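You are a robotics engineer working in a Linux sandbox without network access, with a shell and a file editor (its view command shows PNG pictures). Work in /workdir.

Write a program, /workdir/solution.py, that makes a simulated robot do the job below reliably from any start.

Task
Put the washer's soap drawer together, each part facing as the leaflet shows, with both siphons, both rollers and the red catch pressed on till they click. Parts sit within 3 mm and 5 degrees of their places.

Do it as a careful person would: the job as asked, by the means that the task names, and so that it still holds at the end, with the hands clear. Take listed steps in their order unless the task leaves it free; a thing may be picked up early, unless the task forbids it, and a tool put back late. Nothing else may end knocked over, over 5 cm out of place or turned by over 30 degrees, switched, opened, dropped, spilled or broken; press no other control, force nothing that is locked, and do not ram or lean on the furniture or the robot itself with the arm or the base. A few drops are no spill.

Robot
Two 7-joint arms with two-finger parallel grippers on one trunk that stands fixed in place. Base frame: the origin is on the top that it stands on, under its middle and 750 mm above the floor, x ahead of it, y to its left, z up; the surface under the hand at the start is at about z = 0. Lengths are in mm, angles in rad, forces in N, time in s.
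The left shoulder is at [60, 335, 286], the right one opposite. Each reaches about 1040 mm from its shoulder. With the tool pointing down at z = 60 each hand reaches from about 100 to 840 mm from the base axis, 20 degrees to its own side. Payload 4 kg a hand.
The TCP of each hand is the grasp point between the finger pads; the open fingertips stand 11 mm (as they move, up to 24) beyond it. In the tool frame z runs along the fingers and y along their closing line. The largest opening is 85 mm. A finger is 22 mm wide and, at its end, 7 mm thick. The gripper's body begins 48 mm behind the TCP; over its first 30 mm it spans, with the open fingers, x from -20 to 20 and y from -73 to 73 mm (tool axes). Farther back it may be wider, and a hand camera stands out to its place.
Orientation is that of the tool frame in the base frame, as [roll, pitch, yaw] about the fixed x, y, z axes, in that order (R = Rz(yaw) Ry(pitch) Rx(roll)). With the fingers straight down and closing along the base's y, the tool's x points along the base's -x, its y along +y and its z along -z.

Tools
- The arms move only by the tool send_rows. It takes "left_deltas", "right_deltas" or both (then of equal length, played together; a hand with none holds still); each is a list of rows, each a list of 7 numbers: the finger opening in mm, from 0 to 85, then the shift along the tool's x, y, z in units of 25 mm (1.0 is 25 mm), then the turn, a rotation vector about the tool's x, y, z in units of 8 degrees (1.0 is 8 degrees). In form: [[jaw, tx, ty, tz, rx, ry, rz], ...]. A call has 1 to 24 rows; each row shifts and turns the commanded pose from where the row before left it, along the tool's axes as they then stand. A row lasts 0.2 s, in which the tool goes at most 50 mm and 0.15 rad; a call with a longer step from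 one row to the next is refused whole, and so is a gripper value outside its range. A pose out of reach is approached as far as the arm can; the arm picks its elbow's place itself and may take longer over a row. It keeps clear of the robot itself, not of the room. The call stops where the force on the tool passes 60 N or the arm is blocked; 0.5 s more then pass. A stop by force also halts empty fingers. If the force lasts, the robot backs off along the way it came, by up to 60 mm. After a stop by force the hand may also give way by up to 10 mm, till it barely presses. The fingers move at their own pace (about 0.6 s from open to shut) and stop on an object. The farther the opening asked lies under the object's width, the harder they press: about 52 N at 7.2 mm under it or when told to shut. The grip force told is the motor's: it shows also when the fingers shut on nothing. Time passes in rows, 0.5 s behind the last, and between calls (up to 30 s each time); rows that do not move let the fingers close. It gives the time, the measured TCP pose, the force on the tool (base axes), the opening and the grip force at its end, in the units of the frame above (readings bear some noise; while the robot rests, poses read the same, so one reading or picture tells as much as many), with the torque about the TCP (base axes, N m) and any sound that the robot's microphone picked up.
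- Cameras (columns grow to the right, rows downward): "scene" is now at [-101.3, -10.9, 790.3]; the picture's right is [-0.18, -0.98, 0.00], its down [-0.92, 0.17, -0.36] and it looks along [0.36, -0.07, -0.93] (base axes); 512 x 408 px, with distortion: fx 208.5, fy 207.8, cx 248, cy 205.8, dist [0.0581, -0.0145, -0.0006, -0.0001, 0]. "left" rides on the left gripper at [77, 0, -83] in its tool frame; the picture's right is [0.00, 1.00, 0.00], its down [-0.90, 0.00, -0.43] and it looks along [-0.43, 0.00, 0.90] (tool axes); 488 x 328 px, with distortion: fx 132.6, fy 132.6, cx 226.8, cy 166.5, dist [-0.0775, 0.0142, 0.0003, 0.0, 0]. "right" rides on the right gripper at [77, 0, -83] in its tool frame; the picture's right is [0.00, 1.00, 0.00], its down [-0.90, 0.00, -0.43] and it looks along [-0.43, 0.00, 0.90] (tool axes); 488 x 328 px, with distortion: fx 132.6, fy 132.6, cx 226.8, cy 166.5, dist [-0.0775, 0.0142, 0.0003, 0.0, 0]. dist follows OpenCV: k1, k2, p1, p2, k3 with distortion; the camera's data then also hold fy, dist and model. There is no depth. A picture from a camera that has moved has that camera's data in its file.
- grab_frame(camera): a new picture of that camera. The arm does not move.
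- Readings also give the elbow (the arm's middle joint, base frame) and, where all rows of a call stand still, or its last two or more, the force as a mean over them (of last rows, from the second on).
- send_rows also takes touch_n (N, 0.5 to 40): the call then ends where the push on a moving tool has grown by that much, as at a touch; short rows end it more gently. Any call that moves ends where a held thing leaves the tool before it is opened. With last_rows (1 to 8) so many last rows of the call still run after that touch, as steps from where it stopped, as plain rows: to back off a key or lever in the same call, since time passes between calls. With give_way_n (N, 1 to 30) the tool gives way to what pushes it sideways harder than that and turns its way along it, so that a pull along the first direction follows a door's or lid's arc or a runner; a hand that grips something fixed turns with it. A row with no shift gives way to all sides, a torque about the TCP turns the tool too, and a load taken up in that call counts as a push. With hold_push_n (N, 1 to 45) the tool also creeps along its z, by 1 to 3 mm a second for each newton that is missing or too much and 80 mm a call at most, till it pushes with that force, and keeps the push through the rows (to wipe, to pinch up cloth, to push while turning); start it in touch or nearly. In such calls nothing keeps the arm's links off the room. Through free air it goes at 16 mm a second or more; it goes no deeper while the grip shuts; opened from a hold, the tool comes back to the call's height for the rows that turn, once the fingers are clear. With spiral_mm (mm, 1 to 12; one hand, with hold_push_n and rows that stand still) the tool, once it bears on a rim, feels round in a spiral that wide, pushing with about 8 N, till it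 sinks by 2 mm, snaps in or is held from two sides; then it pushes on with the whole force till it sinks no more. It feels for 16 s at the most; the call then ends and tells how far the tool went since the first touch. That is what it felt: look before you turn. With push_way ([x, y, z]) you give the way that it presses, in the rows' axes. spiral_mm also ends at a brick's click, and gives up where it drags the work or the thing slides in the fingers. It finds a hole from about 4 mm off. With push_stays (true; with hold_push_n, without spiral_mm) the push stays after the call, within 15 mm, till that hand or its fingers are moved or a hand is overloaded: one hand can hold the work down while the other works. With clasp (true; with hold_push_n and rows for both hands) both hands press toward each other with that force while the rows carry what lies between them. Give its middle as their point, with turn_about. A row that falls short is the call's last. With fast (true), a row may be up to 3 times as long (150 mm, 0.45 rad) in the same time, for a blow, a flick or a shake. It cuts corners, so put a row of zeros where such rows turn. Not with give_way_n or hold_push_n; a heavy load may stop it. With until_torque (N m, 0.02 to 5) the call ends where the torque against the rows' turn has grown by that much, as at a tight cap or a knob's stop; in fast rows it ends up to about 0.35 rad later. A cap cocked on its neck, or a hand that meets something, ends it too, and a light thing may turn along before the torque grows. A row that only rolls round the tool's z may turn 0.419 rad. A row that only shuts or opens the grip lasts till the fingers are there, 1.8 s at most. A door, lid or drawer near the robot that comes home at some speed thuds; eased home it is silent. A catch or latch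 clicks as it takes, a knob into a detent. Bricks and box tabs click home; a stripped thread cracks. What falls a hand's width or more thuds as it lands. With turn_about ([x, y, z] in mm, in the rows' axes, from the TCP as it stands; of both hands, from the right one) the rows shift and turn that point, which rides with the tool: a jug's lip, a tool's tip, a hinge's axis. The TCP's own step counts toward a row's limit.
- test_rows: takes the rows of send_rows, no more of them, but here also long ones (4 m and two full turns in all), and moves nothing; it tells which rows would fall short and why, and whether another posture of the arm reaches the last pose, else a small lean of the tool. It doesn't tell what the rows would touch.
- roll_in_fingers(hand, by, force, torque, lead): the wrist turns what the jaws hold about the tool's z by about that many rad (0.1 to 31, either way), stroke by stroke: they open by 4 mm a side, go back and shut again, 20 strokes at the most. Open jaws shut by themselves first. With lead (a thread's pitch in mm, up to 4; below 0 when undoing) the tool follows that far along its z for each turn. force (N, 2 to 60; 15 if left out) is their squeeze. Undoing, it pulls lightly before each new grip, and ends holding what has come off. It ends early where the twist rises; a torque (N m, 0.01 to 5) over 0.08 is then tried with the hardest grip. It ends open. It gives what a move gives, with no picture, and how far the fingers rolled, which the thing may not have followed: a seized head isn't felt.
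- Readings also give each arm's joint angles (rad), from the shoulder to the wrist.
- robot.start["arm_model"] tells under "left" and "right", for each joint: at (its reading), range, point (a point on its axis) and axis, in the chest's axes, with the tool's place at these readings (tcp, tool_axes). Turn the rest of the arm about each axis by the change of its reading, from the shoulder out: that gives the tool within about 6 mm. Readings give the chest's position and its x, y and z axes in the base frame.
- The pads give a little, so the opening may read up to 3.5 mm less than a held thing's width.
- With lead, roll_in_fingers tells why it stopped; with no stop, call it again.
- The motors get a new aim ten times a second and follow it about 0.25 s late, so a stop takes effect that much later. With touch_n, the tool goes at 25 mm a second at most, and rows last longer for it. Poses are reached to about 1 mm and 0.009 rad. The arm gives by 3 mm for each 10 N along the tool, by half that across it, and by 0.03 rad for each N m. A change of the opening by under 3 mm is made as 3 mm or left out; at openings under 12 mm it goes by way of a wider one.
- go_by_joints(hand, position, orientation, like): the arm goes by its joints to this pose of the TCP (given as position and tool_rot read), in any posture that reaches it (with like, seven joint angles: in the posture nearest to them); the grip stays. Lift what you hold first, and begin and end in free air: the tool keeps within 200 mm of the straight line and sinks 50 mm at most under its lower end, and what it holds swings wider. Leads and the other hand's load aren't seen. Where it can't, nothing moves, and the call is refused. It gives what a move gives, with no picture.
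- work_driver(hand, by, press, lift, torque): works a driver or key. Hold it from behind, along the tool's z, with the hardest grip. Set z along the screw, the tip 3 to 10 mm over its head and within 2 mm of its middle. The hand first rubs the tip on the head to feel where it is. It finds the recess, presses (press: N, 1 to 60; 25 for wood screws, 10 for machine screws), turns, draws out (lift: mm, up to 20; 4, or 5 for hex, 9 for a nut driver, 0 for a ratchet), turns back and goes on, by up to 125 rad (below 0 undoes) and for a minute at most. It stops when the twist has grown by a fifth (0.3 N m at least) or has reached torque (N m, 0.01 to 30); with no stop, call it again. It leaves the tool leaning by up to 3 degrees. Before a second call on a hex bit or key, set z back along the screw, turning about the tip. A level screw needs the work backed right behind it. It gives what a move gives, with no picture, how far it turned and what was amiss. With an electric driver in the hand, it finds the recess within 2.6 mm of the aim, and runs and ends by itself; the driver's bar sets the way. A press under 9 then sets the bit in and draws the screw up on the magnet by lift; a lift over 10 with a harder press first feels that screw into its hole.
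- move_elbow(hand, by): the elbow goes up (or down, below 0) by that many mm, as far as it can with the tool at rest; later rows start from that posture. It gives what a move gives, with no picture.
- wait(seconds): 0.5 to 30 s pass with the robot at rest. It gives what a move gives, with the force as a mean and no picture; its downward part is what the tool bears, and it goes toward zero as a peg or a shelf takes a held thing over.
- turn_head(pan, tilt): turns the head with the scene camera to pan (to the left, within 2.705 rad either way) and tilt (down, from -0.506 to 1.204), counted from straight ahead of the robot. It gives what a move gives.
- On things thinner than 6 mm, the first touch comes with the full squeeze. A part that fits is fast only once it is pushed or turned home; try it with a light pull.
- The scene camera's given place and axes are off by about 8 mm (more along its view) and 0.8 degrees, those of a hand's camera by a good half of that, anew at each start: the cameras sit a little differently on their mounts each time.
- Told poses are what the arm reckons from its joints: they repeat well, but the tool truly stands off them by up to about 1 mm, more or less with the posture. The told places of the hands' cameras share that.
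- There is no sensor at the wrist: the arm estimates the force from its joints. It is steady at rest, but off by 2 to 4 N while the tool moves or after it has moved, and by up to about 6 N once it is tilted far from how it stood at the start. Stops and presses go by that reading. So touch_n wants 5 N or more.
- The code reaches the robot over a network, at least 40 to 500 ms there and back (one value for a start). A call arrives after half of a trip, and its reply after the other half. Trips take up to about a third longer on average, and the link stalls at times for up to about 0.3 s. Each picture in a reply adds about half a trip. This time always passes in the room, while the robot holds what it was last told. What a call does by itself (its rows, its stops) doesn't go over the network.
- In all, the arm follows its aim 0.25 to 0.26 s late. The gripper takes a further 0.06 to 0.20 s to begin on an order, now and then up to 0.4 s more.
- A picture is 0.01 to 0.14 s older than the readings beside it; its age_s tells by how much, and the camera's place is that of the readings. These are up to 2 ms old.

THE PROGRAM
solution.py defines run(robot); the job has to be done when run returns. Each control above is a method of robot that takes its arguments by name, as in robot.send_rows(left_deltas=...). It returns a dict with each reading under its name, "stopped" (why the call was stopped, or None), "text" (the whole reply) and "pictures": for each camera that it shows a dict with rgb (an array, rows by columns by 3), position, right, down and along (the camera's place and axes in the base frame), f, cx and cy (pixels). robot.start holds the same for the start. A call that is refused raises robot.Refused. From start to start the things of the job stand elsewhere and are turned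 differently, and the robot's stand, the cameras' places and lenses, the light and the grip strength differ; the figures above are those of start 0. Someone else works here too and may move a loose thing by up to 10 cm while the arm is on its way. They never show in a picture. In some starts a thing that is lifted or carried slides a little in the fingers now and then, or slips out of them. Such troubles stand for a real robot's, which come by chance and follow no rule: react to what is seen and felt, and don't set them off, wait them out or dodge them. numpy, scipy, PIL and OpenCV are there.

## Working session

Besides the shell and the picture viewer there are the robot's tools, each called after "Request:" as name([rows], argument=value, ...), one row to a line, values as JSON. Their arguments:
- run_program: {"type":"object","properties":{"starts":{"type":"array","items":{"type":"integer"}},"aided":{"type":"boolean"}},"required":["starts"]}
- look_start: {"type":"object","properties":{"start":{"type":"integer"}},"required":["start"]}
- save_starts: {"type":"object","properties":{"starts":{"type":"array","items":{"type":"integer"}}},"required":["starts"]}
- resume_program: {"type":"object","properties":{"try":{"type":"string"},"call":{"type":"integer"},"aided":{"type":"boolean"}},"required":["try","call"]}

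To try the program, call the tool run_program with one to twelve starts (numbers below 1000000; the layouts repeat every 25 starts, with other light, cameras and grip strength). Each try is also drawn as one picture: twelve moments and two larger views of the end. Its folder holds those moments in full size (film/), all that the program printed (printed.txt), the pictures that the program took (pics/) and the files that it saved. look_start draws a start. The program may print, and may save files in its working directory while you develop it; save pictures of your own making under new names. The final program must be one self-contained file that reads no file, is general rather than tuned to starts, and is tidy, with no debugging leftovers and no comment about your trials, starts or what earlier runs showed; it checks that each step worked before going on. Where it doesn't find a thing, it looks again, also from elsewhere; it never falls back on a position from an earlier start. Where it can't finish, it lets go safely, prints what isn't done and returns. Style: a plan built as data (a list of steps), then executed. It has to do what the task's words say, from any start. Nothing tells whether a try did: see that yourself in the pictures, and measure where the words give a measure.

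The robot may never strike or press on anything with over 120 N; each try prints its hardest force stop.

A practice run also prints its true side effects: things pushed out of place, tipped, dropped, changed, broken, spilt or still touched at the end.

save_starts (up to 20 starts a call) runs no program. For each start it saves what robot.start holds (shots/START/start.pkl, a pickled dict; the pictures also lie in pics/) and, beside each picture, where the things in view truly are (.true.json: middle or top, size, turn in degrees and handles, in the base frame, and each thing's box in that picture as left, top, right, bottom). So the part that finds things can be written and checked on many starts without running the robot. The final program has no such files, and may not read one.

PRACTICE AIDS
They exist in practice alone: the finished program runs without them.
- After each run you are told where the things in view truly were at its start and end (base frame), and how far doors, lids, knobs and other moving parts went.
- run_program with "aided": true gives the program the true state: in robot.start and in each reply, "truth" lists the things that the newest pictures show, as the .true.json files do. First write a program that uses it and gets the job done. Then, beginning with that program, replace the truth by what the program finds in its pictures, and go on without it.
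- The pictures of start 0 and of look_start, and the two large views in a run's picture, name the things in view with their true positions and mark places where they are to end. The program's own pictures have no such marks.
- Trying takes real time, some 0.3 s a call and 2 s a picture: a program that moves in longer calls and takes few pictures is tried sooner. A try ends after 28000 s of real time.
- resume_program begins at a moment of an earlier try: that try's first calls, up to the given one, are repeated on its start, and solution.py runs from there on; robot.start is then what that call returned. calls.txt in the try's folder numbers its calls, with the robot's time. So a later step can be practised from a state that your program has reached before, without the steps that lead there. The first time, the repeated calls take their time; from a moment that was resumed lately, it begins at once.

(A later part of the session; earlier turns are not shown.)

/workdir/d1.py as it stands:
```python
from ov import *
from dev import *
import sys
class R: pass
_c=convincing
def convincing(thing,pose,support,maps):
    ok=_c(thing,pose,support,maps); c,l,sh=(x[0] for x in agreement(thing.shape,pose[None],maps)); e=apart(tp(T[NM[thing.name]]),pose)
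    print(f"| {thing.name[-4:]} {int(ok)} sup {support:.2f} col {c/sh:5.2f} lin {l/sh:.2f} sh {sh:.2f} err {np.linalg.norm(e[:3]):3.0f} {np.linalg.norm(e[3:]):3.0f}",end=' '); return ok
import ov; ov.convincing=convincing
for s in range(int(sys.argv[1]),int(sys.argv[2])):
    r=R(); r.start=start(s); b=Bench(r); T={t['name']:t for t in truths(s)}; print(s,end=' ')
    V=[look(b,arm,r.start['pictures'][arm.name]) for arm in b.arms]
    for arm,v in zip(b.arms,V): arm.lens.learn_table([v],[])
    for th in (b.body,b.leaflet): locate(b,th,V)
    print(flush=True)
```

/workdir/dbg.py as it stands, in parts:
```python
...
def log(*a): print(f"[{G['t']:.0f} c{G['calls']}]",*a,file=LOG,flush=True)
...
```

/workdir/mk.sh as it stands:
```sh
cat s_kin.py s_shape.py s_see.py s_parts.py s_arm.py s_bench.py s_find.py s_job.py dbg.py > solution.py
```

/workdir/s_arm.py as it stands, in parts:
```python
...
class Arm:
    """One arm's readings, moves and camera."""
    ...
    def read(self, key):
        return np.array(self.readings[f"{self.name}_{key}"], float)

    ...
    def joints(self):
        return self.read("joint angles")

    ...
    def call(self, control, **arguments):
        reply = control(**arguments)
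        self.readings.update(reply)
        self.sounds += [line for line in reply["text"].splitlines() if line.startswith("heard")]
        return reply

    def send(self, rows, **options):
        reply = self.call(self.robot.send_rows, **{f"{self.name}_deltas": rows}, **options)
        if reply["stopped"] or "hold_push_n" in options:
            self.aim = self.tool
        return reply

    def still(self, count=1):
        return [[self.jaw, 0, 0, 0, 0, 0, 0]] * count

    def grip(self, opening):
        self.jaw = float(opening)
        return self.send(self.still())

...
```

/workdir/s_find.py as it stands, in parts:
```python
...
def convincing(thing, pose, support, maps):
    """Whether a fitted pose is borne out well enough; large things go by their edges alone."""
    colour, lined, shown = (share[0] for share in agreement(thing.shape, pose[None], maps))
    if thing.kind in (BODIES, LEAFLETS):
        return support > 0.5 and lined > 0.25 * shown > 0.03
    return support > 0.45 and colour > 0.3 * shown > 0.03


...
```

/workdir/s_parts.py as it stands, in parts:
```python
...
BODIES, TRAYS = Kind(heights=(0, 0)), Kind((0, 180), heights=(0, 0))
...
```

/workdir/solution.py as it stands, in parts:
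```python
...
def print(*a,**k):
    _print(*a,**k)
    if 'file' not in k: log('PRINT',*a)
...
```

```bash
cd /workdir && python - <<'E'
s=open('s_find.py').read()
s=s.replace('''        return support > 0.5 and lined > 0.25 * shown > 0.03
''','''        exact = thing.kind is BODIES and all(view.lens.mount.any() for view, *_ in maps)
        return support > (0.65 if exact else 0.35) and lined > 0.25 * shown > 0.03
''')
open('s_find.py','w').write(s)
E
sh mk.sh
```

```text
(no output)
```

Request:
run_program(starts=[0,2,13,21], aided=true)

```text
start 0: the program ran to its end; ended at 1729 s after 380 calls; force stops 0; side effects: sd body is still touched; sd softener siphon is still touched; picture: runs/014_start0/film.png
truly, at the start (base frame, mm): soap drawer body middle [260.0, -134.0, 30.0], turned -107.0 degrees; softener cover middle [344.0, 235.0, 22.0], turned 180.0 degrees; bleach cover middle [193.0, 165.0, 19.0], turned -103.0 degrees; wide gate middle [420.0, 186.0, 42.0], turned -100.0 degrees; narrow gate middle [436.0, 276.0, 42.0], turned -100.0 degrees; drawer front panel middle [316.0, -466.0, 41.0], turned -11.0 degrees; softener siphon middle [235.0, 221.0, 24.0], turned -100.0 degrees; bleach siphon middle [251.0, 309.0, 24.0], turned -100.0 degrees; glide roller middle [284.0, -388.0, 11.0], turned -5.0 degrees; glide roller middle [329.0, -376.0, 11.0], turned -101.0 degrees; release catch middle [405.0, -391.0, 19.0], turned -101.0 degrees; soap drawer leaflet middle [585.0, -100.0, 133.0], turned -90.0 degrees; soap drawer trim tray middle [323.0, -431.0, 6.0], turned -101.0 degrees; soap drawer insert tray middle [332.0, 249.0, 10.0], turned -100.0 degrees
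truly, at the end (base frame, mm): soap drawer body middle [165.0, 282.0, 95.0], turned -15.0 degrees; softener cover middle [345.0, 234.0, 22.0], turned 180.0 degrees; bleach cover middle [204.0, 89.0, 10.0], turned -11.0 degrees; wide gate middle [420.0, 185.0, 42.0], turned -100.0 degrees; narrow gate middle [437.0, 275.0, 42.0], turned -100.0 degrees; drawer front panel middle [316.0, -466.0, 41.0], turned -11.0 degrees; softener siphon middle [162.0, -210.0, 181.0], turned 9.0 degrees; bleach siphon middle [252.0, 309.0, 24.0], turned -100.0 degrees; glide roller middle [284.0, -388.0, 11.0], turned -5.0 degrees; glide roller middle [329.0, -376.0, 11.0], turned -101.0 degrees; release catch middle [405.0, -391.0, 19.0], turned -101.0 degrees; soap drawer trim tray middle [323.0, -431.0, 6.0], turned -101.0 degrees; soap drawer leaflet middle [585.0, -100.0, 133.0], turned -90.0 degrees
truly, parts that move: spray bottle trigger turns from 0 (shut) to 20 (open) degrees: -0 at the start, -0 to -0 on the way, -0 at the end
softener siphon: the right arm fell short
softener siphon: the drawer body has moved
softener siphon: the drawer body is nowhere to be seen
softener siphon: the drawer body is nowhere to be seen
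softener siphon: the drawer body is nowhere to be seen
softener siphon: the drawer body is nowhere to be seen
softener siphon: the drawer body is nowhere to be seen
softener siphon: the drawer body is nowhere to be seen
e 1291, in set_down
    bench.travel(arm, overhead(tool), [tool])
    ~~~~~~~~~~~~^^^^^^^^^^^^^^^^^^^^^^^^^^^^^
  File "solution.py", line 959, in travel
    arm.swing(joints)
    ~~~~~~~~~^^^^^^^^
  File "solution.py", line 790, in swing
    return self.swing(joints)
           ~~~~~~~~~~^^^^^^^^
  File "solution.py", line 790, in swing
    return self.swing(joints)
           ~~~~~~~~~~^^^^^^^^
  File "solution.py", line 790, in swing
    return self.swing(joints)
           ~~~~~~~~~~^^^^^^^^
  File "solution.py", line 788, in swing
    raise Trouble(f"the {self.name} arm can't get there ({refusal})")
<run_path>.Trouble: the left arm can't get there (it found no way there; nothing moved)

TRUTH BAD ['softener siphon', 'bleach siphon', 'softener cover', 'bleach cover', 'wide gate', 'narrow gate', 'left roller', 'right roller', 'release catch', 'front panel']
sim 1728s real 3944s

start 2: the program ran to its end; ended at 227 s after 50 calls; force stops 0; side effects: none; picture: runs/014_start2/film.png
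truly, at the start (base frame, mm): soap drawer body middle [294.0, -194.0, 30.0], turned -169.0 degrees; softener cover middle [306.0, 140.0, 22.0], turned 89.0 degrees; bleach cover middle [431.0, 165.0, 18.0], turned -171.0 degrees; wide gate middle [403.0, 57.0, 42.0], turned -82.0 degrees; narrow gate middle [390.0, 148.0, 42.0], turned -82.0 degrees; drawer front panel middle [328.0, -555.0, 41.0], turned -5.0 degrees; softener siphon middle [217.0, 32.0, 24.0], turned -82.0 degrees; bleach siphon middle [204.0, 121.0, 24.0], turned -82.0 degrees; glide roller middle [256.0, -458.0, 11.0], turned -95.0 degrees; glide roller middle [331.0, -464.0, 11.0], turned -95.0 degrees; release catch middle [407.0, -470.0, 19.0], turned -95.0 degrees; soap drawer leaflet middle [585.0, -200.0, 133.0], turned -90.0 degrees; soap drawer trim tray middle [331.0, -519.0, 6.0], turned -95.0 degrees; soap drawer insert tray middle [300.0, 90.0, 10.0], turned -82.0 degrees
truly, at the end (base frame, mm): soap drawer body middle [294.0, -194.0, 30.0], turned -169.0 degrees; softener cover middle [306.0, 140.0, 22.0], turned 89.0 degrees; bleach cover middle [431.0, 165.0, 18.0], turned -171.0 degrees; wide gate middle [403.0, 57.0, 42.0], turned -82.0 degrees; narrow gate middle [390.0, 148.0, 42.0], turned -82.0 degrees; drawer front panel middle [328.0, -555.0, 41.0], turned -5.0 degrees; softener siphon middle [217.0, 32.0, 24.0], turned -82.0 degrees; bleach siphon middle [204.0, 121.0, 24.0], turned -82.0 degrees; glide roller middle [256.0, -458.0, 11.0], turned -95.0 degrees; glide roller middle [331.0, -464.0, 11.0], turned -95.0 degrees; release catch middle [407.0, -470.0, 19.0], turned -95.0 degrees; soap drawer leaflet middle [585.0, -200.0, 133.0], turned -90.0 degrees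; soap drawer insert tray middle [300.0, 90.0, 10.0], turned -82.0 degrees; soap drawer trim tray middle [331.0, -519.0, 6.0], turned -95.0 degrees
bot)
         ~~~~^^^^^^^
  File "solution.py", line 1378, in run
    survey(bench, robot.start)
    ~~~~~~^^^^^^^^^^^^^^^^^^^^
  File "solution.py", line 1206, in survey
    views += [view for arm in bench.arms for view in calibrate(bench, arm)]
                                                     ~~~~~~~~~^^^^^^^^^^^^
  File "solution.py", line 1460, in g
    log('>>',name,*[x.name for x in a if hasattr(x,'name')]); r=f(*a,**k)
                                                                ~^^^^^^^^
  File "solution.py", line 1191, in calibrate
    raise Trouble(f"the {arm.name} camera doesn't make out the drawer body")
<run_path>.Trouble: the left camera doesn't make out the drawer body

TRUTH BAD ['softener siphon', 'bleach siphon', 'softener cover', 'bleach cover', 'wide gate', 'narrow gate', 'left roller', 'right roller', 'release catch', 'front panel']
sim 226s real 277s

start 13: the program ran to its end; ended at 1402 s after 312 calls; force stops 0; side effects: sd softener siphon is still touched; picture: runs/014_start13/film.png
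truly, at the start (base frame, mm): soap drawer body middle [326.0, -138.0, 30.0], turned -11.0 degrees; softener cover middle [109.0, 150.0, 21.0], turned 27.0 degrees; bleach cover middle [207.0, 62.0, 22.0], turned -44.0 degrees; wide gate middle [277.0, 130.0, 42.0], turned -44.0 degrees; narrow gate middle [212.0, 195.0, 42.0], turned -44.0 degrees; drawer front panel middle [662.0, -386.0, 41.0], turned 48.0 degrees; softener siphon middle [144.0, -3.0, 24.0], turned -44.0 degrees; glide roller middle [554.0, -421.0, 11.0], turned -86.0 degrees; glide roller middle [591.0, -329.0, 11.0], turned -42.0 degrees; release catch middle [643.0, -272.0, 19.0], turned -42.0 degrees; soap drawer leaflet middle [555.0, 60.0, 133.0], turned -45.0 degrees; soap drawer trim tray middle [635.0, -362.0, 6.0], turned -42.0 degrees
truly, at the end (base frame, mm): soap drawer body middle [241.0, 313.0, 36.0], turned -94.0 degrees; softener cover middle [111.0, 144.0, 21.0], turned 27.0 degrees; bleach cover middle [208.0, 54.0, 22.0], turned -45.0 degrees; wide gate middle [281.0, 117.0, 42.0], turned -46.0 degrees; drawer front panel middle [662.0, -386.0, 41.0], turned 48.0 degrees; softener siphon middle [268.0, -140.0, 173.0], turned 11.0 degrees; bleach siphon middle [82.0, 54.0, 24.0], turned -45.0 degrees; glide roller middle [554.0, -421.0, 11.0], turned -86.0 degrees; glide roller middle [591.0, -329.0, 11.0], turned -42.0 degrees; release catch middle [643.0, -272.0, 19.0], turned -42.0 degrees; soap drawer insert tray middle [178.0, 82.0, 10.0], turned -46.0 degrees; soap drawer leaflet middle [555.0, 60.0, 133.0], turned -45.0 degrees; water filter base middle [198.0, -170.0, -196.0], turned -45.0 degrees
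truly, parts that move: spray bottle trigger turns from 0 (shut) to 20 (open) degrees: -0 at the start, -0 to -0 on the way, -0 at the end
softener siphon: the left arm fell short
softener siphon: the drawer body has moved
softener siphon: the drawer body is nowhere to be seen
softener siphon: the drawer body is nowhere to be seen
softener siphon: the drawer body is nowhere to be seen
softener siphon: the drawer body is nowhere to be seen
softener siphon: the drawer body is nowhere to be seen
softener siphon: the drawer body is nowhere to be seen
)
                                                                ~^^^^^^^^
  File "solution.py", line 1291, in set_down
    bench.travel(arm, overhead(tool), [tool])
    ~~~~~~~~~~~~^^^^^^^^^^^^^^^^^^^^^^^^^^^^^
  File "solution.py", line 959, in travel
    arm.swing(joints)
    ~~~~~~~~~^^^^^^^^
  File "solution.py", line 790, in swing
    return self.swing(joints)
           ~~~~~~~~~~^^^^^^^^
  File "solution.py", line 790, in swing
    return self.swing(joints)
           ~~~~~~~~~~^^^^^^^^
  File "solution.py", line 788, in swing
    raise Trouble(f"the {self.name} arm can't get there ({refusal})")
<run_path>.Trouble: the left arm can't get there (it found no way there; nothing moved)

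TRUTH BAD ['softener siphon', 'bleach siphon', 'softener cover', 'bleach cover', 'wide gate', 'narrow gate', 'left roller', 'right roller', 'release catch', 'front panel']
sim 1400s real 2782s

start 21: the program ran to its end; ended at 1646 s after 369 calls; force stops 0; side effects: ice melt tipped; pitcher tipped; spray tipped; stand lid tipped; stand lid on the floor; spray was pushed out of place; picture: runs/014_start21/film.png
truly, at the start (base frame, mm): soap drawer body middle [362.0, 218.0, 30.0], turned 78.0 degrees; softener cover middle [338.0, 560.0, 19.0], turned -100.0 degrees; bleach cover middle [382.0, 423.0, 22.0], turned 26.0 degrees; wide gate middle [460.0, 403.0, 42.0], turned -90.0 degrees; narrow gate middle [460.0, 495.0, 42.0], turned -90.0 degrees; drawer front panel middle [368.0, -196.0, 41.0], turned -12.0 degrees; softener siphon middle [272.0, 405.0, 24.0], turned -90.0 degrees; bleach siphon middle [272.0, 495.0, 24.0], turned -90.0 degrees; glide roller middle [287.0, -113.0, 11.0], turned 65.0 degrees; glide roller middle [382.0, -107.0, 11.0], turned -102.0 degrees; release catch middle [457.0, -123.0, 19.0], turned -102.0 degrees; soap drawer leaflet middle [635.0, 150.0, 133.0], turned -90.0 degrees; soap drawer insert tray middle [362.0, 450.0, 10.0], turned -90.0 degrees; soap drawer trim tray middle [375.0, -162.0, 6.0], turned -102.0 degrees
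truly, at the end (base frame, mm): soap drawer body middle [206.0, -241.0, 39.0], turned 20.0 degrees; softener cover middle [338.0, 560.0, 19.0], turned -100.0 degrees; bleach cover middle [382.0, 423.0, 22.0], turned 26.0 degrees; wide gate middle [460.0, 403.0, 42.0], turned -90.0 degrees; narrow gate middle [460.0, 495.0, 42.0], turned -90.0 degrees; drawer front panel middle [414.0, -138.0, 22.0], turned -61.0 degrees; softener siphon middle [196.0, -192.0, 38.0], turned 103.0 degrees; bleach siphon middle [272.0, 495.0, 24.0], turned -90.0 degrees; glide roller middle [288.0, -113.0, 11.0], turned 65.0 degrees; release catch middle [461.0, -119.0, 23.0], turned -102.0 degrees; soap drawer trim tray middle [376.0, -160.0, 6.0], turned -102.0 degrees; soap drawer insert tray middle [362.0, 450.0, 10.0], turned -90.0 degrees
truly, parts that move: spray bottle trigger turns from 0 (shut) to 20 (open) degrees: -0 at the start, -0 to -0 on the way, -0 at the end
softener siphon: the left arm fell short
softener siphon: the drawer body has moved
softener siphon: the drawer body is nowhere to be seen
softener siphon: the drawer body is nowhere to be seen
softener siphon: the drawer body is nowhere to be seen
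softener siphon: the drawer body is nowhere to be seen
softener siphon: the drawer body is nowhere to be seen
softener siphon: the drawer body is nowhere to be seen

    bench.travel(arm, overhead(tool), [tool])
    ~~~~~~~~~~~~^^^^^^^^^^^^^^^^^^^^^^^^^^^^^
  File "solution.py", line 959, in travel
    arm.swing(joints)
    ~~~~~~~~~^^^^^^^^
  File "solution.py", line 790, in swing
    return self.swing(joints)
           ~~~~~~~~~~^^^^^^^^
  File "solution.py", line 790, in swing
    return self.swing(joints)
           ~~~~~~~~~~^^^^^^^^
  File "solution.py", line 789, in swing
    self.swing((self.joints + joints) / 2)
    ~~~~~~~~~~^^^^^^^^^^^^^^^^^^^^^^^^^^^^
  File "solution.py", line 793, in swing
    raise Trouble(reply["stopped"])
<run_path>.Trouble: stopped (right hand): the held thing left the tool; the commanded pose is now the measured one

TRUTH BAD ['softener siphon', 'bleach siphon', 'softener cover', 'bleach cover', 'wide gate', 'narrow gate', 'left roller', 'right roller', 'release catch', 'front panel']
sim 1646s real 3190s
```

```bash
cd /workdir && grep -v "J  at" runs/014_start0/log.txt | cut -c1-230 | head -70
```

```text
[0 c0] locate drawer body ok v[0, 1] sup 0.77 col 1.20 lin 0.60 shown 0.82 [ 254.4 -134.5    1.1 -107.     0.1] err [ 2.1 -1.2  1.1  0.  -0.1  0. ] tilt 0
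[0 c0] locate leaflet ok v[0, 1] sup 0.73 col 0.93 lin 0.85 shown 0.64 [486.3 -99.8   4.6 -89.8  36.2] err [-0.2 -4.5  2.4 -0.2  0.   0.2] tilt 0
[0 c0] >> calibrate left
[0 c0] >> look_round left
[27 c9] calib left 4 [-2.8   3.43 -2.22 -0.22  0.56  0.27] [ 0.1  -0.54  4.57] err [ 0.2 -0.4  1.1  0.  -0.1 -0.3] tilt 0
[27 c9] >> calibrate right
[27 c9] >> look_round right
[60 c18] calib right 4 [-2.04  2.56 -4.26  0.19  0.    0.32] [ 0.11 -0.56  4.65] err [ 0.1 -1.   1.1  0.  -0.1 -0.5] tilt 0
[60 c18] locate leaflet ok v[7, 8, 9] sup 0.78 col 1.12 lin 1.01 shown 0.28 [ 491.7 -101.5    0.   -90.    36. ] err [ 1.5  2.6  1.9 -0.  -0.   0. ] tilt 0
[60 c18] locate tray ok v[7, 8, 9] sup 0.57 col 1.44 lin 0.81 shown 0.61 [ 323.3 -432.7   -0.    78.6    0. ] err [ 1.6  0.6 -0.  -0.   0.  -0.4] tilt 0
[60 c18] locate tray ok v[7, 8, 9] sup 0.61 col 1.30 lin 0.59 shown 0.52 [ 330.8  249.8   -0.  -100.5    0. ] err [-0.6 -1.3 -0.   0.  -0.  -0.5] tilt 0
[60 c18] >> look_round
[103 c24] >> look_round
[131 c30] confirm drawer body ok v[4, 6, 8] sup 0.86 col 1.27 lin 0.63 shown 0.71 [ 255.4 -132.7    1.2 -107.4    0.1] err [ 0.1 -0.7  1.2 -0.  -0.1 -0.4] tilt 0
[131 c30] confirm tray ok v[4, 6, 8] sup 0.54 col 1.37 lin 0.59 shown 0.80 [ 323.8 -431.4   -0.    78.6    0. ] err [ 0.3  0.8 -0.  -0.   0.  -0.4] tilt 0
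[131 c30] confirm tray ok v[4, 6, 8] sup 0.53 col 1.24 lin 0.50 shown 0.82 [ 331.7  249.4   -0.  -100.1    0. ] err [-0.3 -0.3 -0.   0.  -0.  -0.1] tilt 0
[131 c30] locate front panel ok v[4, 6, 8] sup 0.86 col 1.22 lin 0.64 shown 0.60 [ 317.6 -454.7    4.5  -11.5    0. ] err [-0.5  0.9  0.5  0.   0.  -0.5] tilt 0
[131 c30] locate softener cover ok v[4, 6, 8] sup 0.89 col 1.11 lin 0.56 shown 0.83 [ 343.3  235.2   13.9 -180.     1.3] err [ 0.7 -0.2  1.9 -0.3 -1.2  0. ] tilt 0
[131 c30] locate bleach cover ok v[4, 6, 8] sup 0.75 col 1.21 lin 0.63 shown 0.72 [ 192.9  169.2   11.9 -102.5   17.9] err [-4.  -1.1  2.9 -1.  17.8  0.5] tilt 20
[131 c30] locate wide gate ok v[4, 6, 8] sup 0.64 col 1.01 lin 0.32 shown 0.84 [419.1 186.    3.2  80.8   0. ] err [ 0.2 -0.9 -1.3 -0.  -0.   0.8] tilt 0
[131 c30] locate narrow gate ok v[4, 6, 8] sup 0.60 col 0.88 lin 0.21 shown 0.87 [435.3 277.5   3.8  77.    0. ] err [-1.4 -0.9 -0.7  0.   0.  -3. ] tilt 0
[131 c30] locate release catch ok v[4, 6, 8] sup 0.84 col 0.93 lin 0.21 shown 0.62 [ 411.5 -391.8    4.7  -99.8    0. ] err [-0.5 -1.5  0.7 -0.   0.   1.2] tilt 0
[131 c30] locate softener siphon ok v[4, 6, 8] sup 0.87 col 0.82 lin 0.55 shown 0.72 [233.8 220.8   4.7  49.3   0. ] err [ 0.4 -1.1  0.7 -0.   0.   0. ] tilt 0
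[131 c30] locate bleach siphon ok v[4, 6, 8] sup 0.85 col 1.06 lin 0.61 shown 0.76 [249.5 309.6   4.   83.9   0. ] err [-0.3 -1.5 -0.  -0.  -0.  -0. ] tilt 0
[131 c30] locate left roller ok v[4, 6, 8] sup 0.93 col 1.23 lin 0.53 shown 0.79 [ 283.4 -387.6    4.6 -108.     0. ] err [-0.6  0.3  0.6 -0.   0.   0. ] tilt 0
[131 c30] locate right roller ok v[4, 6, 8] sup 0.95 col 1.18 lin 0.53 shown 0.79 [ 328.6 -375.3    5.   -33.7    0. ] err [-0.6 -0.5  1.   0.   0.   0. ] tilt 0
[131 c30] >> take softener siphon
[170 c34]    r  at [234.1 220.4 134.6] F [-0.6  0.3  0.6] w 32.8 g 0.0 
[170 c35] confirm softener siphon ok v[16, 17] sup 1.00 col 0.82 lin 0.73 shown 1.00 [233.5 220.9   4.9  49.3   0. ] err [ 0.4 -1.5  0.9 -0.   0.  -0. ] tilt 0
[174 c36]    r {'touch_n': 10} at [233.7 220.7  74.5] F [0.1 0.4 1.2] w 27.6 g 0.1 
[174 c37] confirm softener siphon ok v[16, 18] sup 0.99 col 0.97 lin 0.74 shown 1.00 [233.6 221.    5.3  49.3   0. ] err [ 0.2 -1.4  1.3  0.   0.  -0. ] tilt 0
[176 c38]    r {'touch_n': 8} at [233.4 220.9  48.8] F [0.9 0.2 1.3] w 27.6 g 0.1 
[178 c39]    r  at [233.6 220.9  49.3] F [0.9 0.3 1.6] w 18.9 g 51.7 
[179 c40]    r  at [233.5 220.7  69.6] F [ 0.   0.6 -0.6] w 18.9 g 51.4 
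[180 c41]    r  at [233.2 220.5 185.5] F [ 0.4 -1.4 -1.3] w 18.9 g 51.6 
[180 c41] took right Hold(width=18.8, pinch=(0, 0, 30), depth=20, closing=0, cost=0) tilt 0 detour False
[180 c41] >> insert softener siphon right
[197 c43] confirm drawer body ok v[19] sup 0.95 col 1.23 lin 0.71 shown 0.93 [ 255.1 -132.9    1.2 -107.5    0.1] err [ 0.3 -1.   1.2 -0.  -0.1 -0.5] tilt 0
[197 c43] grasp softener siphon v19 sup 0.78 [-0.   0.  -0.1] -0.6 true [ 0.  -0.4  0.5] tilt 0
[202 c44]    r {'touch_n': 10} at [ 303.3 -156.1   87.8] F [0.5 0.3 1.5] w 18.9 g 51.5 
[202 c45] confirm drawer body ok v[20] sup 0.95 col 1.22 lin 0.80 shown 0.73 [ 255.4 -132.6    1.2 -107.5    0.1] err [ 0.  -0.8  1.2 -0.  -0.1 -0.5] tilt 0
[202 c45] grasp softener siphon v20 sup 0.84 [ 0.   0.  -0.2] -1.0 true [-0.5 -0.5  0.8] tilt 0
[204 c46]    r {'touch_n': 10} at [ 305.5 -155.6   82.3] F [-0.8  0.8  2.9] w 18.9 g 51.7 
[204 c47]    r  at [ 305.3 -155.8   83.6] F [-1.2  0.1  3.1] w 18.9 g 51.8 
[206 c48]    r {'touch_n': 7} at [ 304.3 -155.5   79.1] F [-0.7 -0.3  0.8] w 18.9 g 51.4 ["stopped in row 3 (right hand): TOUCH; the commanded pose now lies on the row's line, as far along as the tool go"]
[225 c49]    r {'hold_push_n': 10.0, 'spiral_mm': 2.5} at [ 306.7 -156.7   53.8] F [2.7 0.9 7.6] w 18.9 g 51.7 ['the right tool went since the first touch: [1.4, -1.6, 0.0]']
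[227 c50]    r {'hold_push_n': 40.0} at [ 306.9 -156.8   51.7] F [-0.7 -0.8 39.1] w 18.9 g 51.5 ['heard: snap']
[229 c51]    r  at [ 306.7 -157.2   51.8] F [-0.6 -1.   1.1] w 27.6 g 0.1 
[230 c52]    r  at [ 303.6 -158.6   66.7] F [-1.2 -1.   0.9] w 27.6 g 0.2 
[230 c52] PRINT softener siphon: the right arm fell short
[232 c53]    r  at [ 303.9 -158.8   87.2] F [-1.5  0.2  1.3] w 27.6 g 0.1 
[233 c54]    r  at [ 303.2 -158.3  185.4] F [-0.3  1.1  1.8] w 27.6 g 0.0 
[233 c54] >> take softener siphon
[247 c58]    l  at [ 304.4 -155.2  135.8] F [ 0.6 -0.9  1.2] w 33.1 g 0.1 
[247 c59] confirm softener siphon ok v[21, 22] sup 0.96 col 0.67 lin 0.78 shown 1.00 [ 306.8 -156.7    9.5 -106.9    0.1] err [-0.3 -0.2  1.5 -0.  -0.1  0. ] tilt 0
[251 c60]    l {'touch_n': 10} at [ 306.7 -156.5   79.2] F [-0.9 -2.3  1.1] w 27.9 g 0.1 
[251 c61] confirm softener siphon ok v[21, 23] sup 0.87 col 0.72 lin 0.63 shown 1.00 [ 307.  -156.8   10.1 -106.     0.1] err [-0.2 -0.   2.1 -0.  -0.1  0. ] tilt 0
[253 c62]    l {'touch_n': 8} at [ 307.2 -157.1   53.8] F [-0.1 -1.8  2. ] w 27.9 g 0.0 
[254 c63]    l  at [ 307.1 -157.1   53.8] F [-0.1 -1.6  2.1] w 18.9 g 51.8 
[255 c64]    l  at [ 307.9 -157.1   73.6] F [-0.4 -2.7 -4.7] w 18.9 g 51.8 
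[257 c65]    l  at [ 307.7 -156.7  184.8] F [ 0.4 -1.4 -6.1] w 18.9 g 51.5 
[257 c65] took left Hold(width=18.8, pinch=(0, 0, 30), depth=20, closing=0, cost=0) tilt 0 detour False
[257 c65] >> insert softener siphon left
[259 c67]   ~~MOVED soap drawer body [261.0, -136.0, 30.0] -107.0 0 -> [254.0, -160.0, 161.0] -78.0 0 [130.0, 192.0]
[259 c67] confirm drawer body NO v[24] sup 0.13 col 0.68 lin 0.01 shown 0.93 [ 252.9 -132.6    1.2 -109.     0.1] err [ -27.     8.6 -129.8   -0.    -0.1  -31. ] tilt 0 <<<<
[259 c67] PRINT softener siphon: the drawer body has moved
[259 c67] >> look_round
[267 c70]   ~~MOVED soap drawer body [254.0, -160.0, 161.0] -78.0 0 -> [221.0, 237.0, 316.0] -31.0 1 [285.0, 348.0]
[282 c74] confirm bleach cover ok v[25, 26, 27] sup 0.81 col 1.17 lin 0.74 shown 0.75 [ 192.5  166.5   13.  -102.9   13.9] err [-1.4 -0.8  4.  -0.4 13.9  0.1] tilt 20
[282 c74] confirm left roller ok v[25, 26, 27] sup 0.99 col 0.94 lin 0.46 shown 0.58 [ 282.9 -390.4    3.1 -108.     0. ] err [-0.9 -2.5 -0.9 -0.   0.  -0. ] tilt 0
```

```bash
cd /workdir && grep -v "J  at" runs/014_start2/log.txt | cut -c1-230 | head -30; grep -B8 -A5 "fell short" runs/014_start21/log.txt | cut -c1-250
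```

```text
[0 c0] locate drawer body ok v[0, 1] sup 0.71 col -0.20 lin 0.51 shown 1.00 [ 285.5 -187.     0.4 -169.3    0.7] err [ 7.  -4.5  0.4  0.2 -0.7 -0.3] tilt 0 <<<<
[0 c0] locate leaflet ok v[0, 1] sup 0.79 col -0.67 lin 0.65 shown 0.67 [ 481.9 -209.     6.6  -90.1   35.4] err [ 9.  -9.2  1.5  0.6  0.2 -0.1] tilt 0
[0 c0] >> calibrate left
[0 c0] >> look_round left
[28 c9] >> look_round
[54 c16] locate drawer body NO v[6, 7, 8] sup 0.33 col -0.17 lin 0.47 shown 1.00 [ 291.5 -194.4   -9.3 -167.6    0.7] err [ 2.6  3.9 -9.3  0.7  0.2  1.4] tilt 0 <<<<
[54 c16] locate tray ok v[6, 7, 8] sup 0.56 col 1.00 lin 0.58 shown 0.88 [294.8  79.8  -3.1  98.    0.5] err [ 9.4 -6.6 -3.1 -0.4 -0.6  0. ] tilt 0 <<<<
[54 c16] locate tray NO v[6, 7, 8] sup 0.60 col -0.66 lin 0.66 shown 1.00 [ 291.3 -184.5   -0.6 -169.4    0.4] err [270.6 -46.8  -0.6   0.4   0.2 -87.4] tilt 0 <<<<
[54 c16] locate front panel ok v[6, 7, 8] sup 0.48 col 0.46 lin 0.27 shown 0.99 [ 225.8 -194.7   -0.1  -79.6    1.4] err [-133.2  339.5   -4.1   -1.1    1.   -74.6] tilt 0 <<<<
[54 c16] locate softener cover ok v[6, 7, 8] sup 0.61 col 0.79 lin 0.56 shown 0.95 [302.5 141.9  -2.6  88.3   1.2] err [  1.9   3.5 -14.6   0.2   1.1  -0.7] tilt 0 <<<<
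[54 c16] locate bleach cover NO v[6, 7, 8] sup 0.63 col 8.91 lin 4.54 shown 0.03 [301.6 141.1  -1.3  86.7   4.1] err [ 131.5    3.3   -9.3    2.1    4.2 -102.3] tilt 19 <<<<
[54 c16] locate wide gate ok v[6, 7, 8] sup 0.71 col 0.51 lin 0.31 shown 0.70 [393.9  48.2  -4.7  96.6   0.1] err [  7.4 -10.2  -9.2  -0.1  -0.1  -1.4] tilt 0 <<<<
[54 c16] locate narrow gate NO v[6, 7, 8] sup 0.62 col 0.24 lin 0.43 shown 1.00 [ 258.8 -154.1    6.    98.7    0.7] err [ 280.9 -172.     1.5    0.5   -1.1    0.7] tilt 0 <<<<
[54 c16] locate release catch ok v[6, 7, 8] sup 0.67 col 0.72 lin 0.24 shown 0.29 [ 412.2 -450.3    4.2  -72.     0.1] err [-20.1  -4.6   0.2   0.1   0.1  23. ] tilt 0 <<<<
[54 c16] locate softener siphon ok v[6, 7, 8] sup 0.49 col 0.50 lin 0.15 shown 1.00 [212.4  47.7  -9.5 -43.7   0.1] err [-16.2  -2.4 -13.5  -0.1   0.1   0. ] tilt 0 <<<<
[54 c16] locate bleach siphon ok v[6, 7, 8] sup 0.68 col 0.69 lin 0.29 shown 0.64 [205.1 128.8   1.7 -79.4   0.1] err [-7.5  2.2 -2.3  0.   0.1  0. ] tilt 0 <<<<
[54 c16] locate left roller ok v[6, 7, 8] sup 0.46 col 0.69 lin 0.14 shown 1.00 [ 282.7 -216.9    5.7  -14.1    0. ] err [-242.5    5.6    1.7    0.    -0.     0. ] tilt 0 <<<<
[54 c16] locate right roller NO v[6, 7, 8] sup 0.38 col 0.63 lin 0.11 shown 1.00 [ 274.6 -165.1    5.    41.3    0. ] err [-293.4   -7.     1.    -0.    -0.     0. ] tilt 0 <<<<
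[54 c16] >> look_round
[100 c22] confirm front panel NO v[9, 10, 11] sup 0.44 col 0.34 lin 0.35 shown 0.89 [ 225.5 -196.2   -9.3  -78.5    1.6] err [-133.4  338.   -13.3   -1.5    0.9  -73.5] tilt 0 <<<<
[100 c22] confirm release catch NO v[9, 10, 11] sup 0.44 col 0.13 lin 0.06 shown 1.00 [ 416.7 -458.1   -8.   -69.3    0.2] err [-12.7   0.6 -12.    0.1   0.1  25.7] tilt 0 <<<<
[100 c22] confirm left roller NO v[9, 10, 11] sup 0.35 col 0.68 lin 0.07 shown 1.00 [ 281.2 -213.7   13.   -14.1    0. ] err [-245.6    3.8    9.     0.    -0.    -0. ] tilt 0 <<<<
[100 c22] locate drawer body ok v[9, 10, 11] sup 0.55 col -0.35 lin 0.40 shown 0.93 [ 296.2 -180.2   -6.7 -169.6    0.7] err [-4.8 -9.1 -6.7 -0.7 -0.3 -0.6] tilt 0 <<<<
[100 c22] locate tray NO v[9, 10, 11] sup 0.44 col 0.58 lin 0.64 shown 0.82 [ 334.1 -519.7   -6.2  -93.     1.2] err [ 0.4  3.2 -6.2  0.5 -1.1  2. ] tilt 0 <<<<
[100 c22] locate front panel NO v[9, 10, 11] sup 0.40 col 0.45 lin 0.33 shown 0.35 [ 232.1 -200.1   -1.4  -77.3    0.3] err [-126.5  334.7   -5.4   -0.2   -0.3  -72.3] tilt 0 <<<<
[100 c22] locate bleach cover NO v[9, 10, 11] sup 0.40 col 0.26 lin 0.14 shown 0.95 [ 432.3 -543.9    9.4   -3.2    6.9] err [109.6 700.3   1.4  -7.4   6.9 167.8] tilt 19 <<<<
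[100 c22] locate narrow gate NO v[9, 10, 11] sup 0.67 col 0.04 lin 0.60 shown 0.20 [ 370.7 -102.2  -14.2  -80.7    0. ] err [245.1 -54.  -18.7  -0.    0.    1.3] tilt 0 <<<<
[100 c22] locate release catch NO v[9, 10, 11] sup 0.40 col 0.58 lin 0.11 shown 1.00 [ 419.5 -477.3   -1.4  -94.9    0.1] err [ 6.1  5.1 -5.4  0.  -0.1  0.1] tilt 0 <<<<
[100 c22] locate left roller NO v[9, 10, 11] sup 0.36 col 0.68 lin 0.10 shown 1.00 [ 296.  -209.4    6.   160.6    0. ] err [-251.2   18.2    2.     0.     0.     0. ] tilt 0 <<<<
[100 c22] locate right roller NO v[9, 10, 11] sup 0.36 col 0.68 lin 0.10 shown 1.00 [ 296.  -209.4    6.   160.6    0. ] err [-251.2   18.2    2.     0.     0.     0. ] tilt 0 <<<<
[189 c44] confirm drawer body ok v[20] sup 0.69 col 1.36 lin 0.58 shown 0.85 [367.2 218.2   6.2  78.5   1.3] err [ 1.3 -1.   6.2  0.1 -1.3  0.5] tilt 0 <<<<
[189 c44] grasp softener siphon v20 sup 0.79 [-0.1 -0.  -0.9] 0.9 true [-0.3 -0.2  4.7] tilt 1
[190 c45]    l {'touch_n': 10} at [315.5 232.2  89.9] F [ 0.5  1.4 -1. ] w 18.8 g 41.0 
[191 c46]    l {'touch_n': 7} at [315.1 232.5  84.5] F [ 2.3 -0.1  0.3] w 18.8 g 40.2 ["stopped in row 3 (left hand): TOUCH; the commanded pose now lies on the row's line, as far along as the tool got"]
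[210 c47]    l {'hold_push_n': 10.0, 'spiral_mm': 2.5} at [317.4 233.3  59.7] F [-1.1  0.9  6.6] w 18.8 g 40.5 ['the left tool went since the first touch: [1.8, 1.3, 0.0]']
[212 c48]    l {'hold_push_n': 32.4} at [317.2 233.6  57.7] F [-4.1  2.1 30.4] w 18.8 g 40.7 ['heard: snap']
[214 c49]    l  at [317.  233.5  57.6] F [ 0.4 -1.1  0.5] w 27.5 g 0.0 
[216 c50]    l  at [318.4 231.5  76.6] F [ 1.3 -0.2 -1.5] w 27.5 g 0.2 
[216 c50] PRINT softener siphon: the left arm fell short
[217 c51]    l  at [318.1 231.3  96.6] F [ 1.9  0.5 -1.9] w 27.5 g 0.0 
[218 c52]    l  at [318.2 232.2 185.2] F [ 1.2  0.4 -0.3] w 27.5 g 0.1 
[218 c52] >> take softener siphon
[224 c53]    lJ  at [233.7 429.1 339.7] F [-0.9 -1.9  0.5] w 27.5 g 0.1 
[230 c54]    rJ  at [388.9 219.4 134.6] F [ 3.1 -3.5 -0.5] w 85.3 g 0.1 
```

```bash
cd /workdir && sed -n 46,54p runs/014_start0/calls.txt | cut -c1-200; cat s_kin.py s_shape.py s_see.py s_parts.py s_arm.py > solution.py; cat >> solution.py <<'E'
def run(robot):
    arm=Arm(robot,'right',dict(robot.start)); arm.jaw=0.0
    def show(t,r): print(t,arm.read('position'),arm.read('contact_force'),arm.opening,[l[:200] for l in r['text'].split('\n') if l and not l.startswith(('left_','right_','chest','head p','time','right joints','left joints'))])
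    show('start',robot.start)
    show('wait',arm.call(robot.wait,seconds=1))
    show('still',arm.send(arm.still(3)))
    show('open',arm.grip(28))
    show('still',arm.send(arm.still(3)))
    for k in range(4): show('up.5',arm.send([[28,0,0,-0.02,0,0,0]]*1))
    for k in range(3): show('up5',arm.send([[28,0,0,-0.2,0,0,0]]*1))
E
```

```text
46 203.5 s send_rows
47 204.4 s send_rows
48 205.7 s send_rows
49 224.6 s send_rows
50 226.9 s send_rows
51 228.8 s send_rows
52 230.3 s send_rows
53 231.7 s send_rows
54 233.3 s send_rows
```

Request:
resume_program(try="014_start0", call=50)

```text
start 0: the program ran to its end; ended at 239 s after 11 calls; force stops 0; side effects: none; picture: runs/015_start0/film.png
truly, at the start (base frame, mm): soap drawer body middle [260.0, -134.0, 30.0], turned -107.0 degrees; softener cover middle [344.0, 235.0, 22.0], turned 180.0 degrees; bleach cover middle [193.0, 165.0, 19.0], turned -103.0 degrees; wide gate middle [420.0, 186.0, 42.0], turned -100.0 degrees; narrow gate middle [436.0, 276.0, 42.0], turned -100.0 degrees; drawer front panel middle [316.0, -466.0, 41.0], turned -11.0 degrees; softener siphon middle [235.0, 221.0, 24.0], turned -100.0 degrees; bleach siphon middle [251.0, 309.0, 24.0], turned -100.0 degrees; glide roller middle [284.0, -388.0, 11.0], turned -5.0 degrees; glide roller middle [329.0, -376.0, 11.0], turned -101.0 degrees; release catch middle [405.0, -391.0, 19.0], turned -101.0 degrees; soap drawer leaflet middle [585.0, -100.0, 133.0], turned -90.0 degrees; soap drawer trim tray middle [323.0, -431.0, 6.0], turned -101.0 degrees; soap drawer insert tray middle [332.0, 249.0, 10.0], turned -100.0 degrees
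truly, at the end (base frame, mm): soap drawer body middle [261.0, -136.0, 30.0], turned -107.0 degrees; softener cover middle [344.0, 235.0, 22.0], turned 180.0 degrees; bleach cover middle [193.0, 165.0, 19.0], turned -103.0 degrees; wide gate middle [420.0, 186.0, 42.0], turned -100.0 degrees; narrow gate middle [436.0, 276.0, 42.0], turned -100.0 degrees; drawer front panel middle [316.0, -466.0, 41.0], turned -11.0 degrees; softener siphon middle [307.0, -157.0, 28.0], turned -92.0 degrees; bleach siphon middle [251.0, 309.0, 24.0], turned -100.0 degrees; glide roller middle [284.0, -388.0, 11.0], turned -5.0 degrees; glide roller middle [329.0, -376.0, 11.0], turned -101.0 degrees; release catch middle [405.0, -391.0, 19.0], turned -101.0 degrees; soap drawer trim tray middle [323.0, -431.0, 6.0], turned -101.0 degrees; soap drawer leaflet middle [585.0, -100.0, 133.0], turned -90.0 degrees; soap drawer insert tray middle [332.0, 249.0, 10.0], turned -100.0 degrees
truly, parts that move: spray bottle trigger turns from 0 (shut) to 20 (open) degrees: -0 at the start, -0 to -0 on the way, -0 at the end
start [ 306.9 -156.7   51.8] [-0.7 -0.8 39.1] 18.9 ['heard: snap']
wait [ 306.9 -156.7   51.7] [-0.6 -0.6 38.7] 18.9 []
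still [ 306.9 -156.7   51.6] [-0.6 -0.7 38.3] 18.9 []
open [ 306.6 -156.3   51.5] [ 1.1 -2.6  0.9] 27.6 []
still [ 306.5 -156.4   51.6] [ 1.1 -2.5  0.9] 27.6 []
up.5 [ 304.  -158.7   37.8] [-0.4 -0.9  2.9] 27.6 []
up.5 [ 303.6 -158.5   37.4] [-0.6 -0.9  2.4] 27.6 []
up.5 [ 303.8 -158.5   38.4] [-1.1 -0.7  2.2] 27.6 []
up.5 [ 303.8 -158.4   38.3] [-1.  -0.8  2.2] 27.6 []
up5 [ 304.  -158.2   44. ] [ 0.8 -0.4  1.2] 27.6 []
up5 [ 303.2 -158.7   48.8] [-0.5 -0.3  0.7] 27.6 []
up5 [ 303.3 -158.5   54.2] [ 0.3 -0.2  0.8] 27.6 []
```

```bash
cd /workdir && cat s_kin.py s_shape.py s_see.py s_parts.py s_arm.py > solution.py; cat >> solution.py <<'E'
def run(robot):
    arm=Arm(robot,'right',dict(robot.start)); arm.jaw=0.0
    def show(t,r): print(t,r['time_s'],arm.read('position'),arm.read('contact_force'),arm.opening,[l[:200] for l in r['text'].split('\n') if l and not l.startswith(('left_','right_','chest','head p','time','right joints','left joints'))])
    show('ease',arm.send(arm.still(6),hold_push_n=2.0))
    show('open',arm.grip(28))
    for k in range(2): show('up.5',arm.send([[28,0,0,-0.02,0,0,0]]*1))
    arm.grip(0)
    show('press',arm.send(arm.still(8),hold_push_n=40.0))
    show('open',arm.grip(28))
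    show('gbj',arm.call(robot.go_by_joints,hand='right',position=(arm.read('position')+(0,0,5)).tolist(),orientation=arm.read('tool_rot').tolist(),like=arm.joints.tolist()))
    for k in range(2): show('up.5',arm.send([[28,0,0,-0.02,0,0,0]]*1))
E
```

```text
(no output)
```

Request:
resume_program(try="014_start0", call=50)

```text
start 0: the program ran to its end; ended at 240 s after 10 calls; force stops 0; side effects: none; picture: runs/016_start0/film.png
truly, at the start (base frame, mm): soap drawer body middle [260.0, -134.0, 30.0], turned -107.0 degrees; softener cover middle [344.0, 235.0, 22.0], turned 180.0 degrees; bleach cover middle [193.0, 165.0, 19.0], turned -103.0 degrees; wide gate middle [420.0, 186.0, 42.0], turned -100.0 degrees; narrow gate middle [436.0, 276.0, 42.0], turned -100.0 degrees; drawer front panel middle [316.0, -466.0, 41.0], turned -11.0 degrees; softener siphon middle [235.0, 221.0, 24.0], turned -100.0 degrees; bleach siphon middle [251.0, 309.0, 24.0], turned -100.0 degrees; glide roller middle [284.0, -388.0, 11.0], turned -5.0 degrees; glide roller middle [329.0, -376.0, 11.0], turned -101.0 degrees; release catch middle [405.0, -391.0, 19.0], turned -101.0 degrees; soap drawer leaflet middle [585.0, -100.0, 133.0], turned -90.0 degrees; soap drawer trim tray middle [323.0, -431.0, 6.0], turned -101.0 degrees; soap drawer insert tray middle [332.0, 249.0, 10.0], turned -100.0 degrees
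truly, at the end (base frame, mm): soap drawer body middle [258.0, -137.0, 30.0], turned -107.0 degrees; softener cover middle [344.0, 235.0, 22.0], turned 180.0 degrees; bleach cover middle [193.0, 165.0, 19.0], turned -103.0 degrees; wide gate middle [420.0, 186.0, 42.0], turned -100.0 degrees; narrow gate middle [436.0, 276.0, 42.0], turned -100.0 degrees; drawer front panel middle [316.0, -466.0, 41.0], turned -11.0 degrees; softener siphon middle [304.0, -158.0, 28.0], turned -92.0 degrees; bleach siphon middle [251.0, 309.0, 24.0], turned -100.0 degrees; glide roller middle [284.0, -388.0, 11.0], turned -5.0 degrees; glide roller middle [329.0, -376.0, 11.0], turned -101.0 degrees; release catch middle [405.0, -391.0, 19.0], turned -101.0 degrees; soap drawer trim tray middle [323.0, -431.0, 6.0], turned -101.0 degrees; soap drawer leaflet middle [585.0, -100.0, 133.0], turned -90.0 degrees; soap drawer insert tray middle [332.0, 249.0, 10.0], turned -100.0 degrees
ease 228.8 [ 304.3 -158.2   51.9] [1.9 1.3 2.6] 18.9 []
open 229.9 [ 303.3 -158.7   50.2] [-0.4 -0.2  0.7] 27.6 []
up.5 230.8 [ 303.6 -158.5   50.4] [-0.3 -0.2  0.7] 27.6 []
up.5 231.7 [ 303.8 -158.4   51.4] [-0.8 -0.1  1.1] 27.6 []
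press 235.2 [ 303.8 -158.1   49.7] [-5.9 -3.9 38.4] 18.9 []
open 236.8 [ 303.7 -158.3   49.6] [-1.1 -0.8  1.3] 27.6 []
gbj 237.8 [ 303.9 -158.1   54.2] [-1.3 -1.1  0.9] 27.6 []
up.5 238.7 [ 304.2 -158.2   55. ] [-1.  -1.1  1.1] 27.6 []
up.5 239.6 [ 304.2 -158.3   55. ] [-1.  -1.1  1.2] 27.6 []
```

```bash
cd /workdir && cat s_kin.py s_shape.py s_see.py s_parts.py s_arm.py > solution.py; cat >> solution.py <<'E'
def run(robot):
    arm=Arm(robot,'right',dict(robot.start)); arm.jaw=0.0
    def show(t,r): print(t,r['time_s'],arm.read('position'),arm.read('contact_force'),arm.opening,[l[:200] for l in r['text'].split('\n') if l and not l.startswith(('left_','right_','chest','head p','time','right joints','left joints'))])
    def relax(): show('gbj',arm.call(robot.go_by_joints,hand='right',position=arm.read('position').tolist(),orientation=arm.read('tool_rot').tolist(),like=arm.joints.tolist()))
    show('start',robot.start)
    relax()
    show('press',arm.send(arm.still(8),hold_push_n=40.0))
    relax()
    show('open',arm.grip(28))
    for k in range(2): show('up.5',arm.send([[28,0,0,-0.02,0,0,0]]*1))
E
```

```text
(no output)
```

Request:
resume_program(try="014_start0", call=49)

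```text
start 0: the program ran to its end; ended at 232 s after 6 calls; force stops 0; side effects: none; picture: runs/017_start0/film.png
truly, at the start (base frame, mm): soap drawer body middle [260.0, -134.0, 30.0], turned -107.0 degrees; softener cover middle [344.0, 235.0, 22.0], turned 180.0 degrees; bleach cover middle [193.0, 165.0, 19.0], turned -103.0 degrees; wide gate middle [420.0, 186.0, 42.0], turned -100.0 degrees; narrow gate middle [436.0, 276.0, 42.0], turned -100.0 degrees; drawer front panel middle [316.0, -466.0, 41.0], turned -11.0 degrees; softener siphon middle [235.0, 221.0, 24.0], turned -100.0 degrees; bleach siphon middle [251.0, 309.0, 24.0], turned -100.0 degrees; glide roller middle [284.0, -388.0, 11.0], turned -5.0 degrees; glide roller middle [329.0, -376.0, 11.0], turned -101.0 degrees; release catch middle [405.0, -391.0, 19.0], turned -101.0 degrees; soap drawer leaflet middle [585.0, -100.0, 133.0], turned -90.0 degrees; soap drawer trim tray middle [323.0, -431.0, 6.0], turned -101.0 degrees; soap drawer insert tray middle [332.0, 249.0, 10.0], turned -100.0 degrees
truly, at the end (base frame, mm): soap drawer body middle [262.0, -135.0, 30.0], turned -107.0 degrees; softener cover middle [344.0, 235.0, 22.0], turned 180.0 degrees; bleach cover middle [193.0, 165.0, 19.0], turned -103.0 degrees; wide gate middle [420.0, 186.0, 42.0], turned -100.0 degrees; narrow gate middle [436.0, 276.0, 42.0], turned -100.0 degrees; drawer front panel middle [316.0, -466.0, 41.0], turned -11.0 degrees; softener siphon middle [308.0, -156.0, 28.0], turned -93.0 degrees; bleach siphon middle [251.0, 309.0, 24.0], turned -100.0 degrees; glide roller middle [284.0, -388.0, 11.0], turned -5.0 degrees; glide roller middle [329.0, -376.0,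 11.0], turned -101.0 degrees; release catch middle [405.0, -391.0, 19.0], turned -101.0 degrees; soap drawer leaflet middle [585.0, -100.0, 133.0], turned -90.0 degrees; soap drawer trim tray middle [323.0, -431.0, 6.0], turned -101.0 degrees; soap drawer insert tray middle [332.0, 249.0, 10.0], turned -100.0 degrees
truly, parts that move: spray bottle trigger turns from 0 (shut) to 20 (open) degrees: -0 at the start, -0 to -0 on the way, -0 at the end
start 224.6 [ 306.5 -156.9   53.8] [2.7 0.9 7.6] 18.9 ['the right tool went since the first touch: [1.4, -1.6, 0.0]']
gbj 225.6 [ 306.4 -156.8   54. ] [0.  0.2 2.3] 18.9 []
press 227.9 [ 307.  -156.4   51.5] [-6.2 -2.2 38.7] 18.9 ['heard: snap']
gbj 229.0 [ 307.  -156.4   51.5] [-1.  -0.2  2.4] 18.9 []
open 230.1 [ 307.  -156.4   51.5] [-0.7 -0.4  2.1] 27.6 []
up.5 230.9 [ 307.2 -156.5   52.2] [-0.1 -0.2  1.4] 27.6 []
up.5 231.8 [ 307.2 -156.6   52.1] [-0.1 -0.3  1.4] 27.6 []
```

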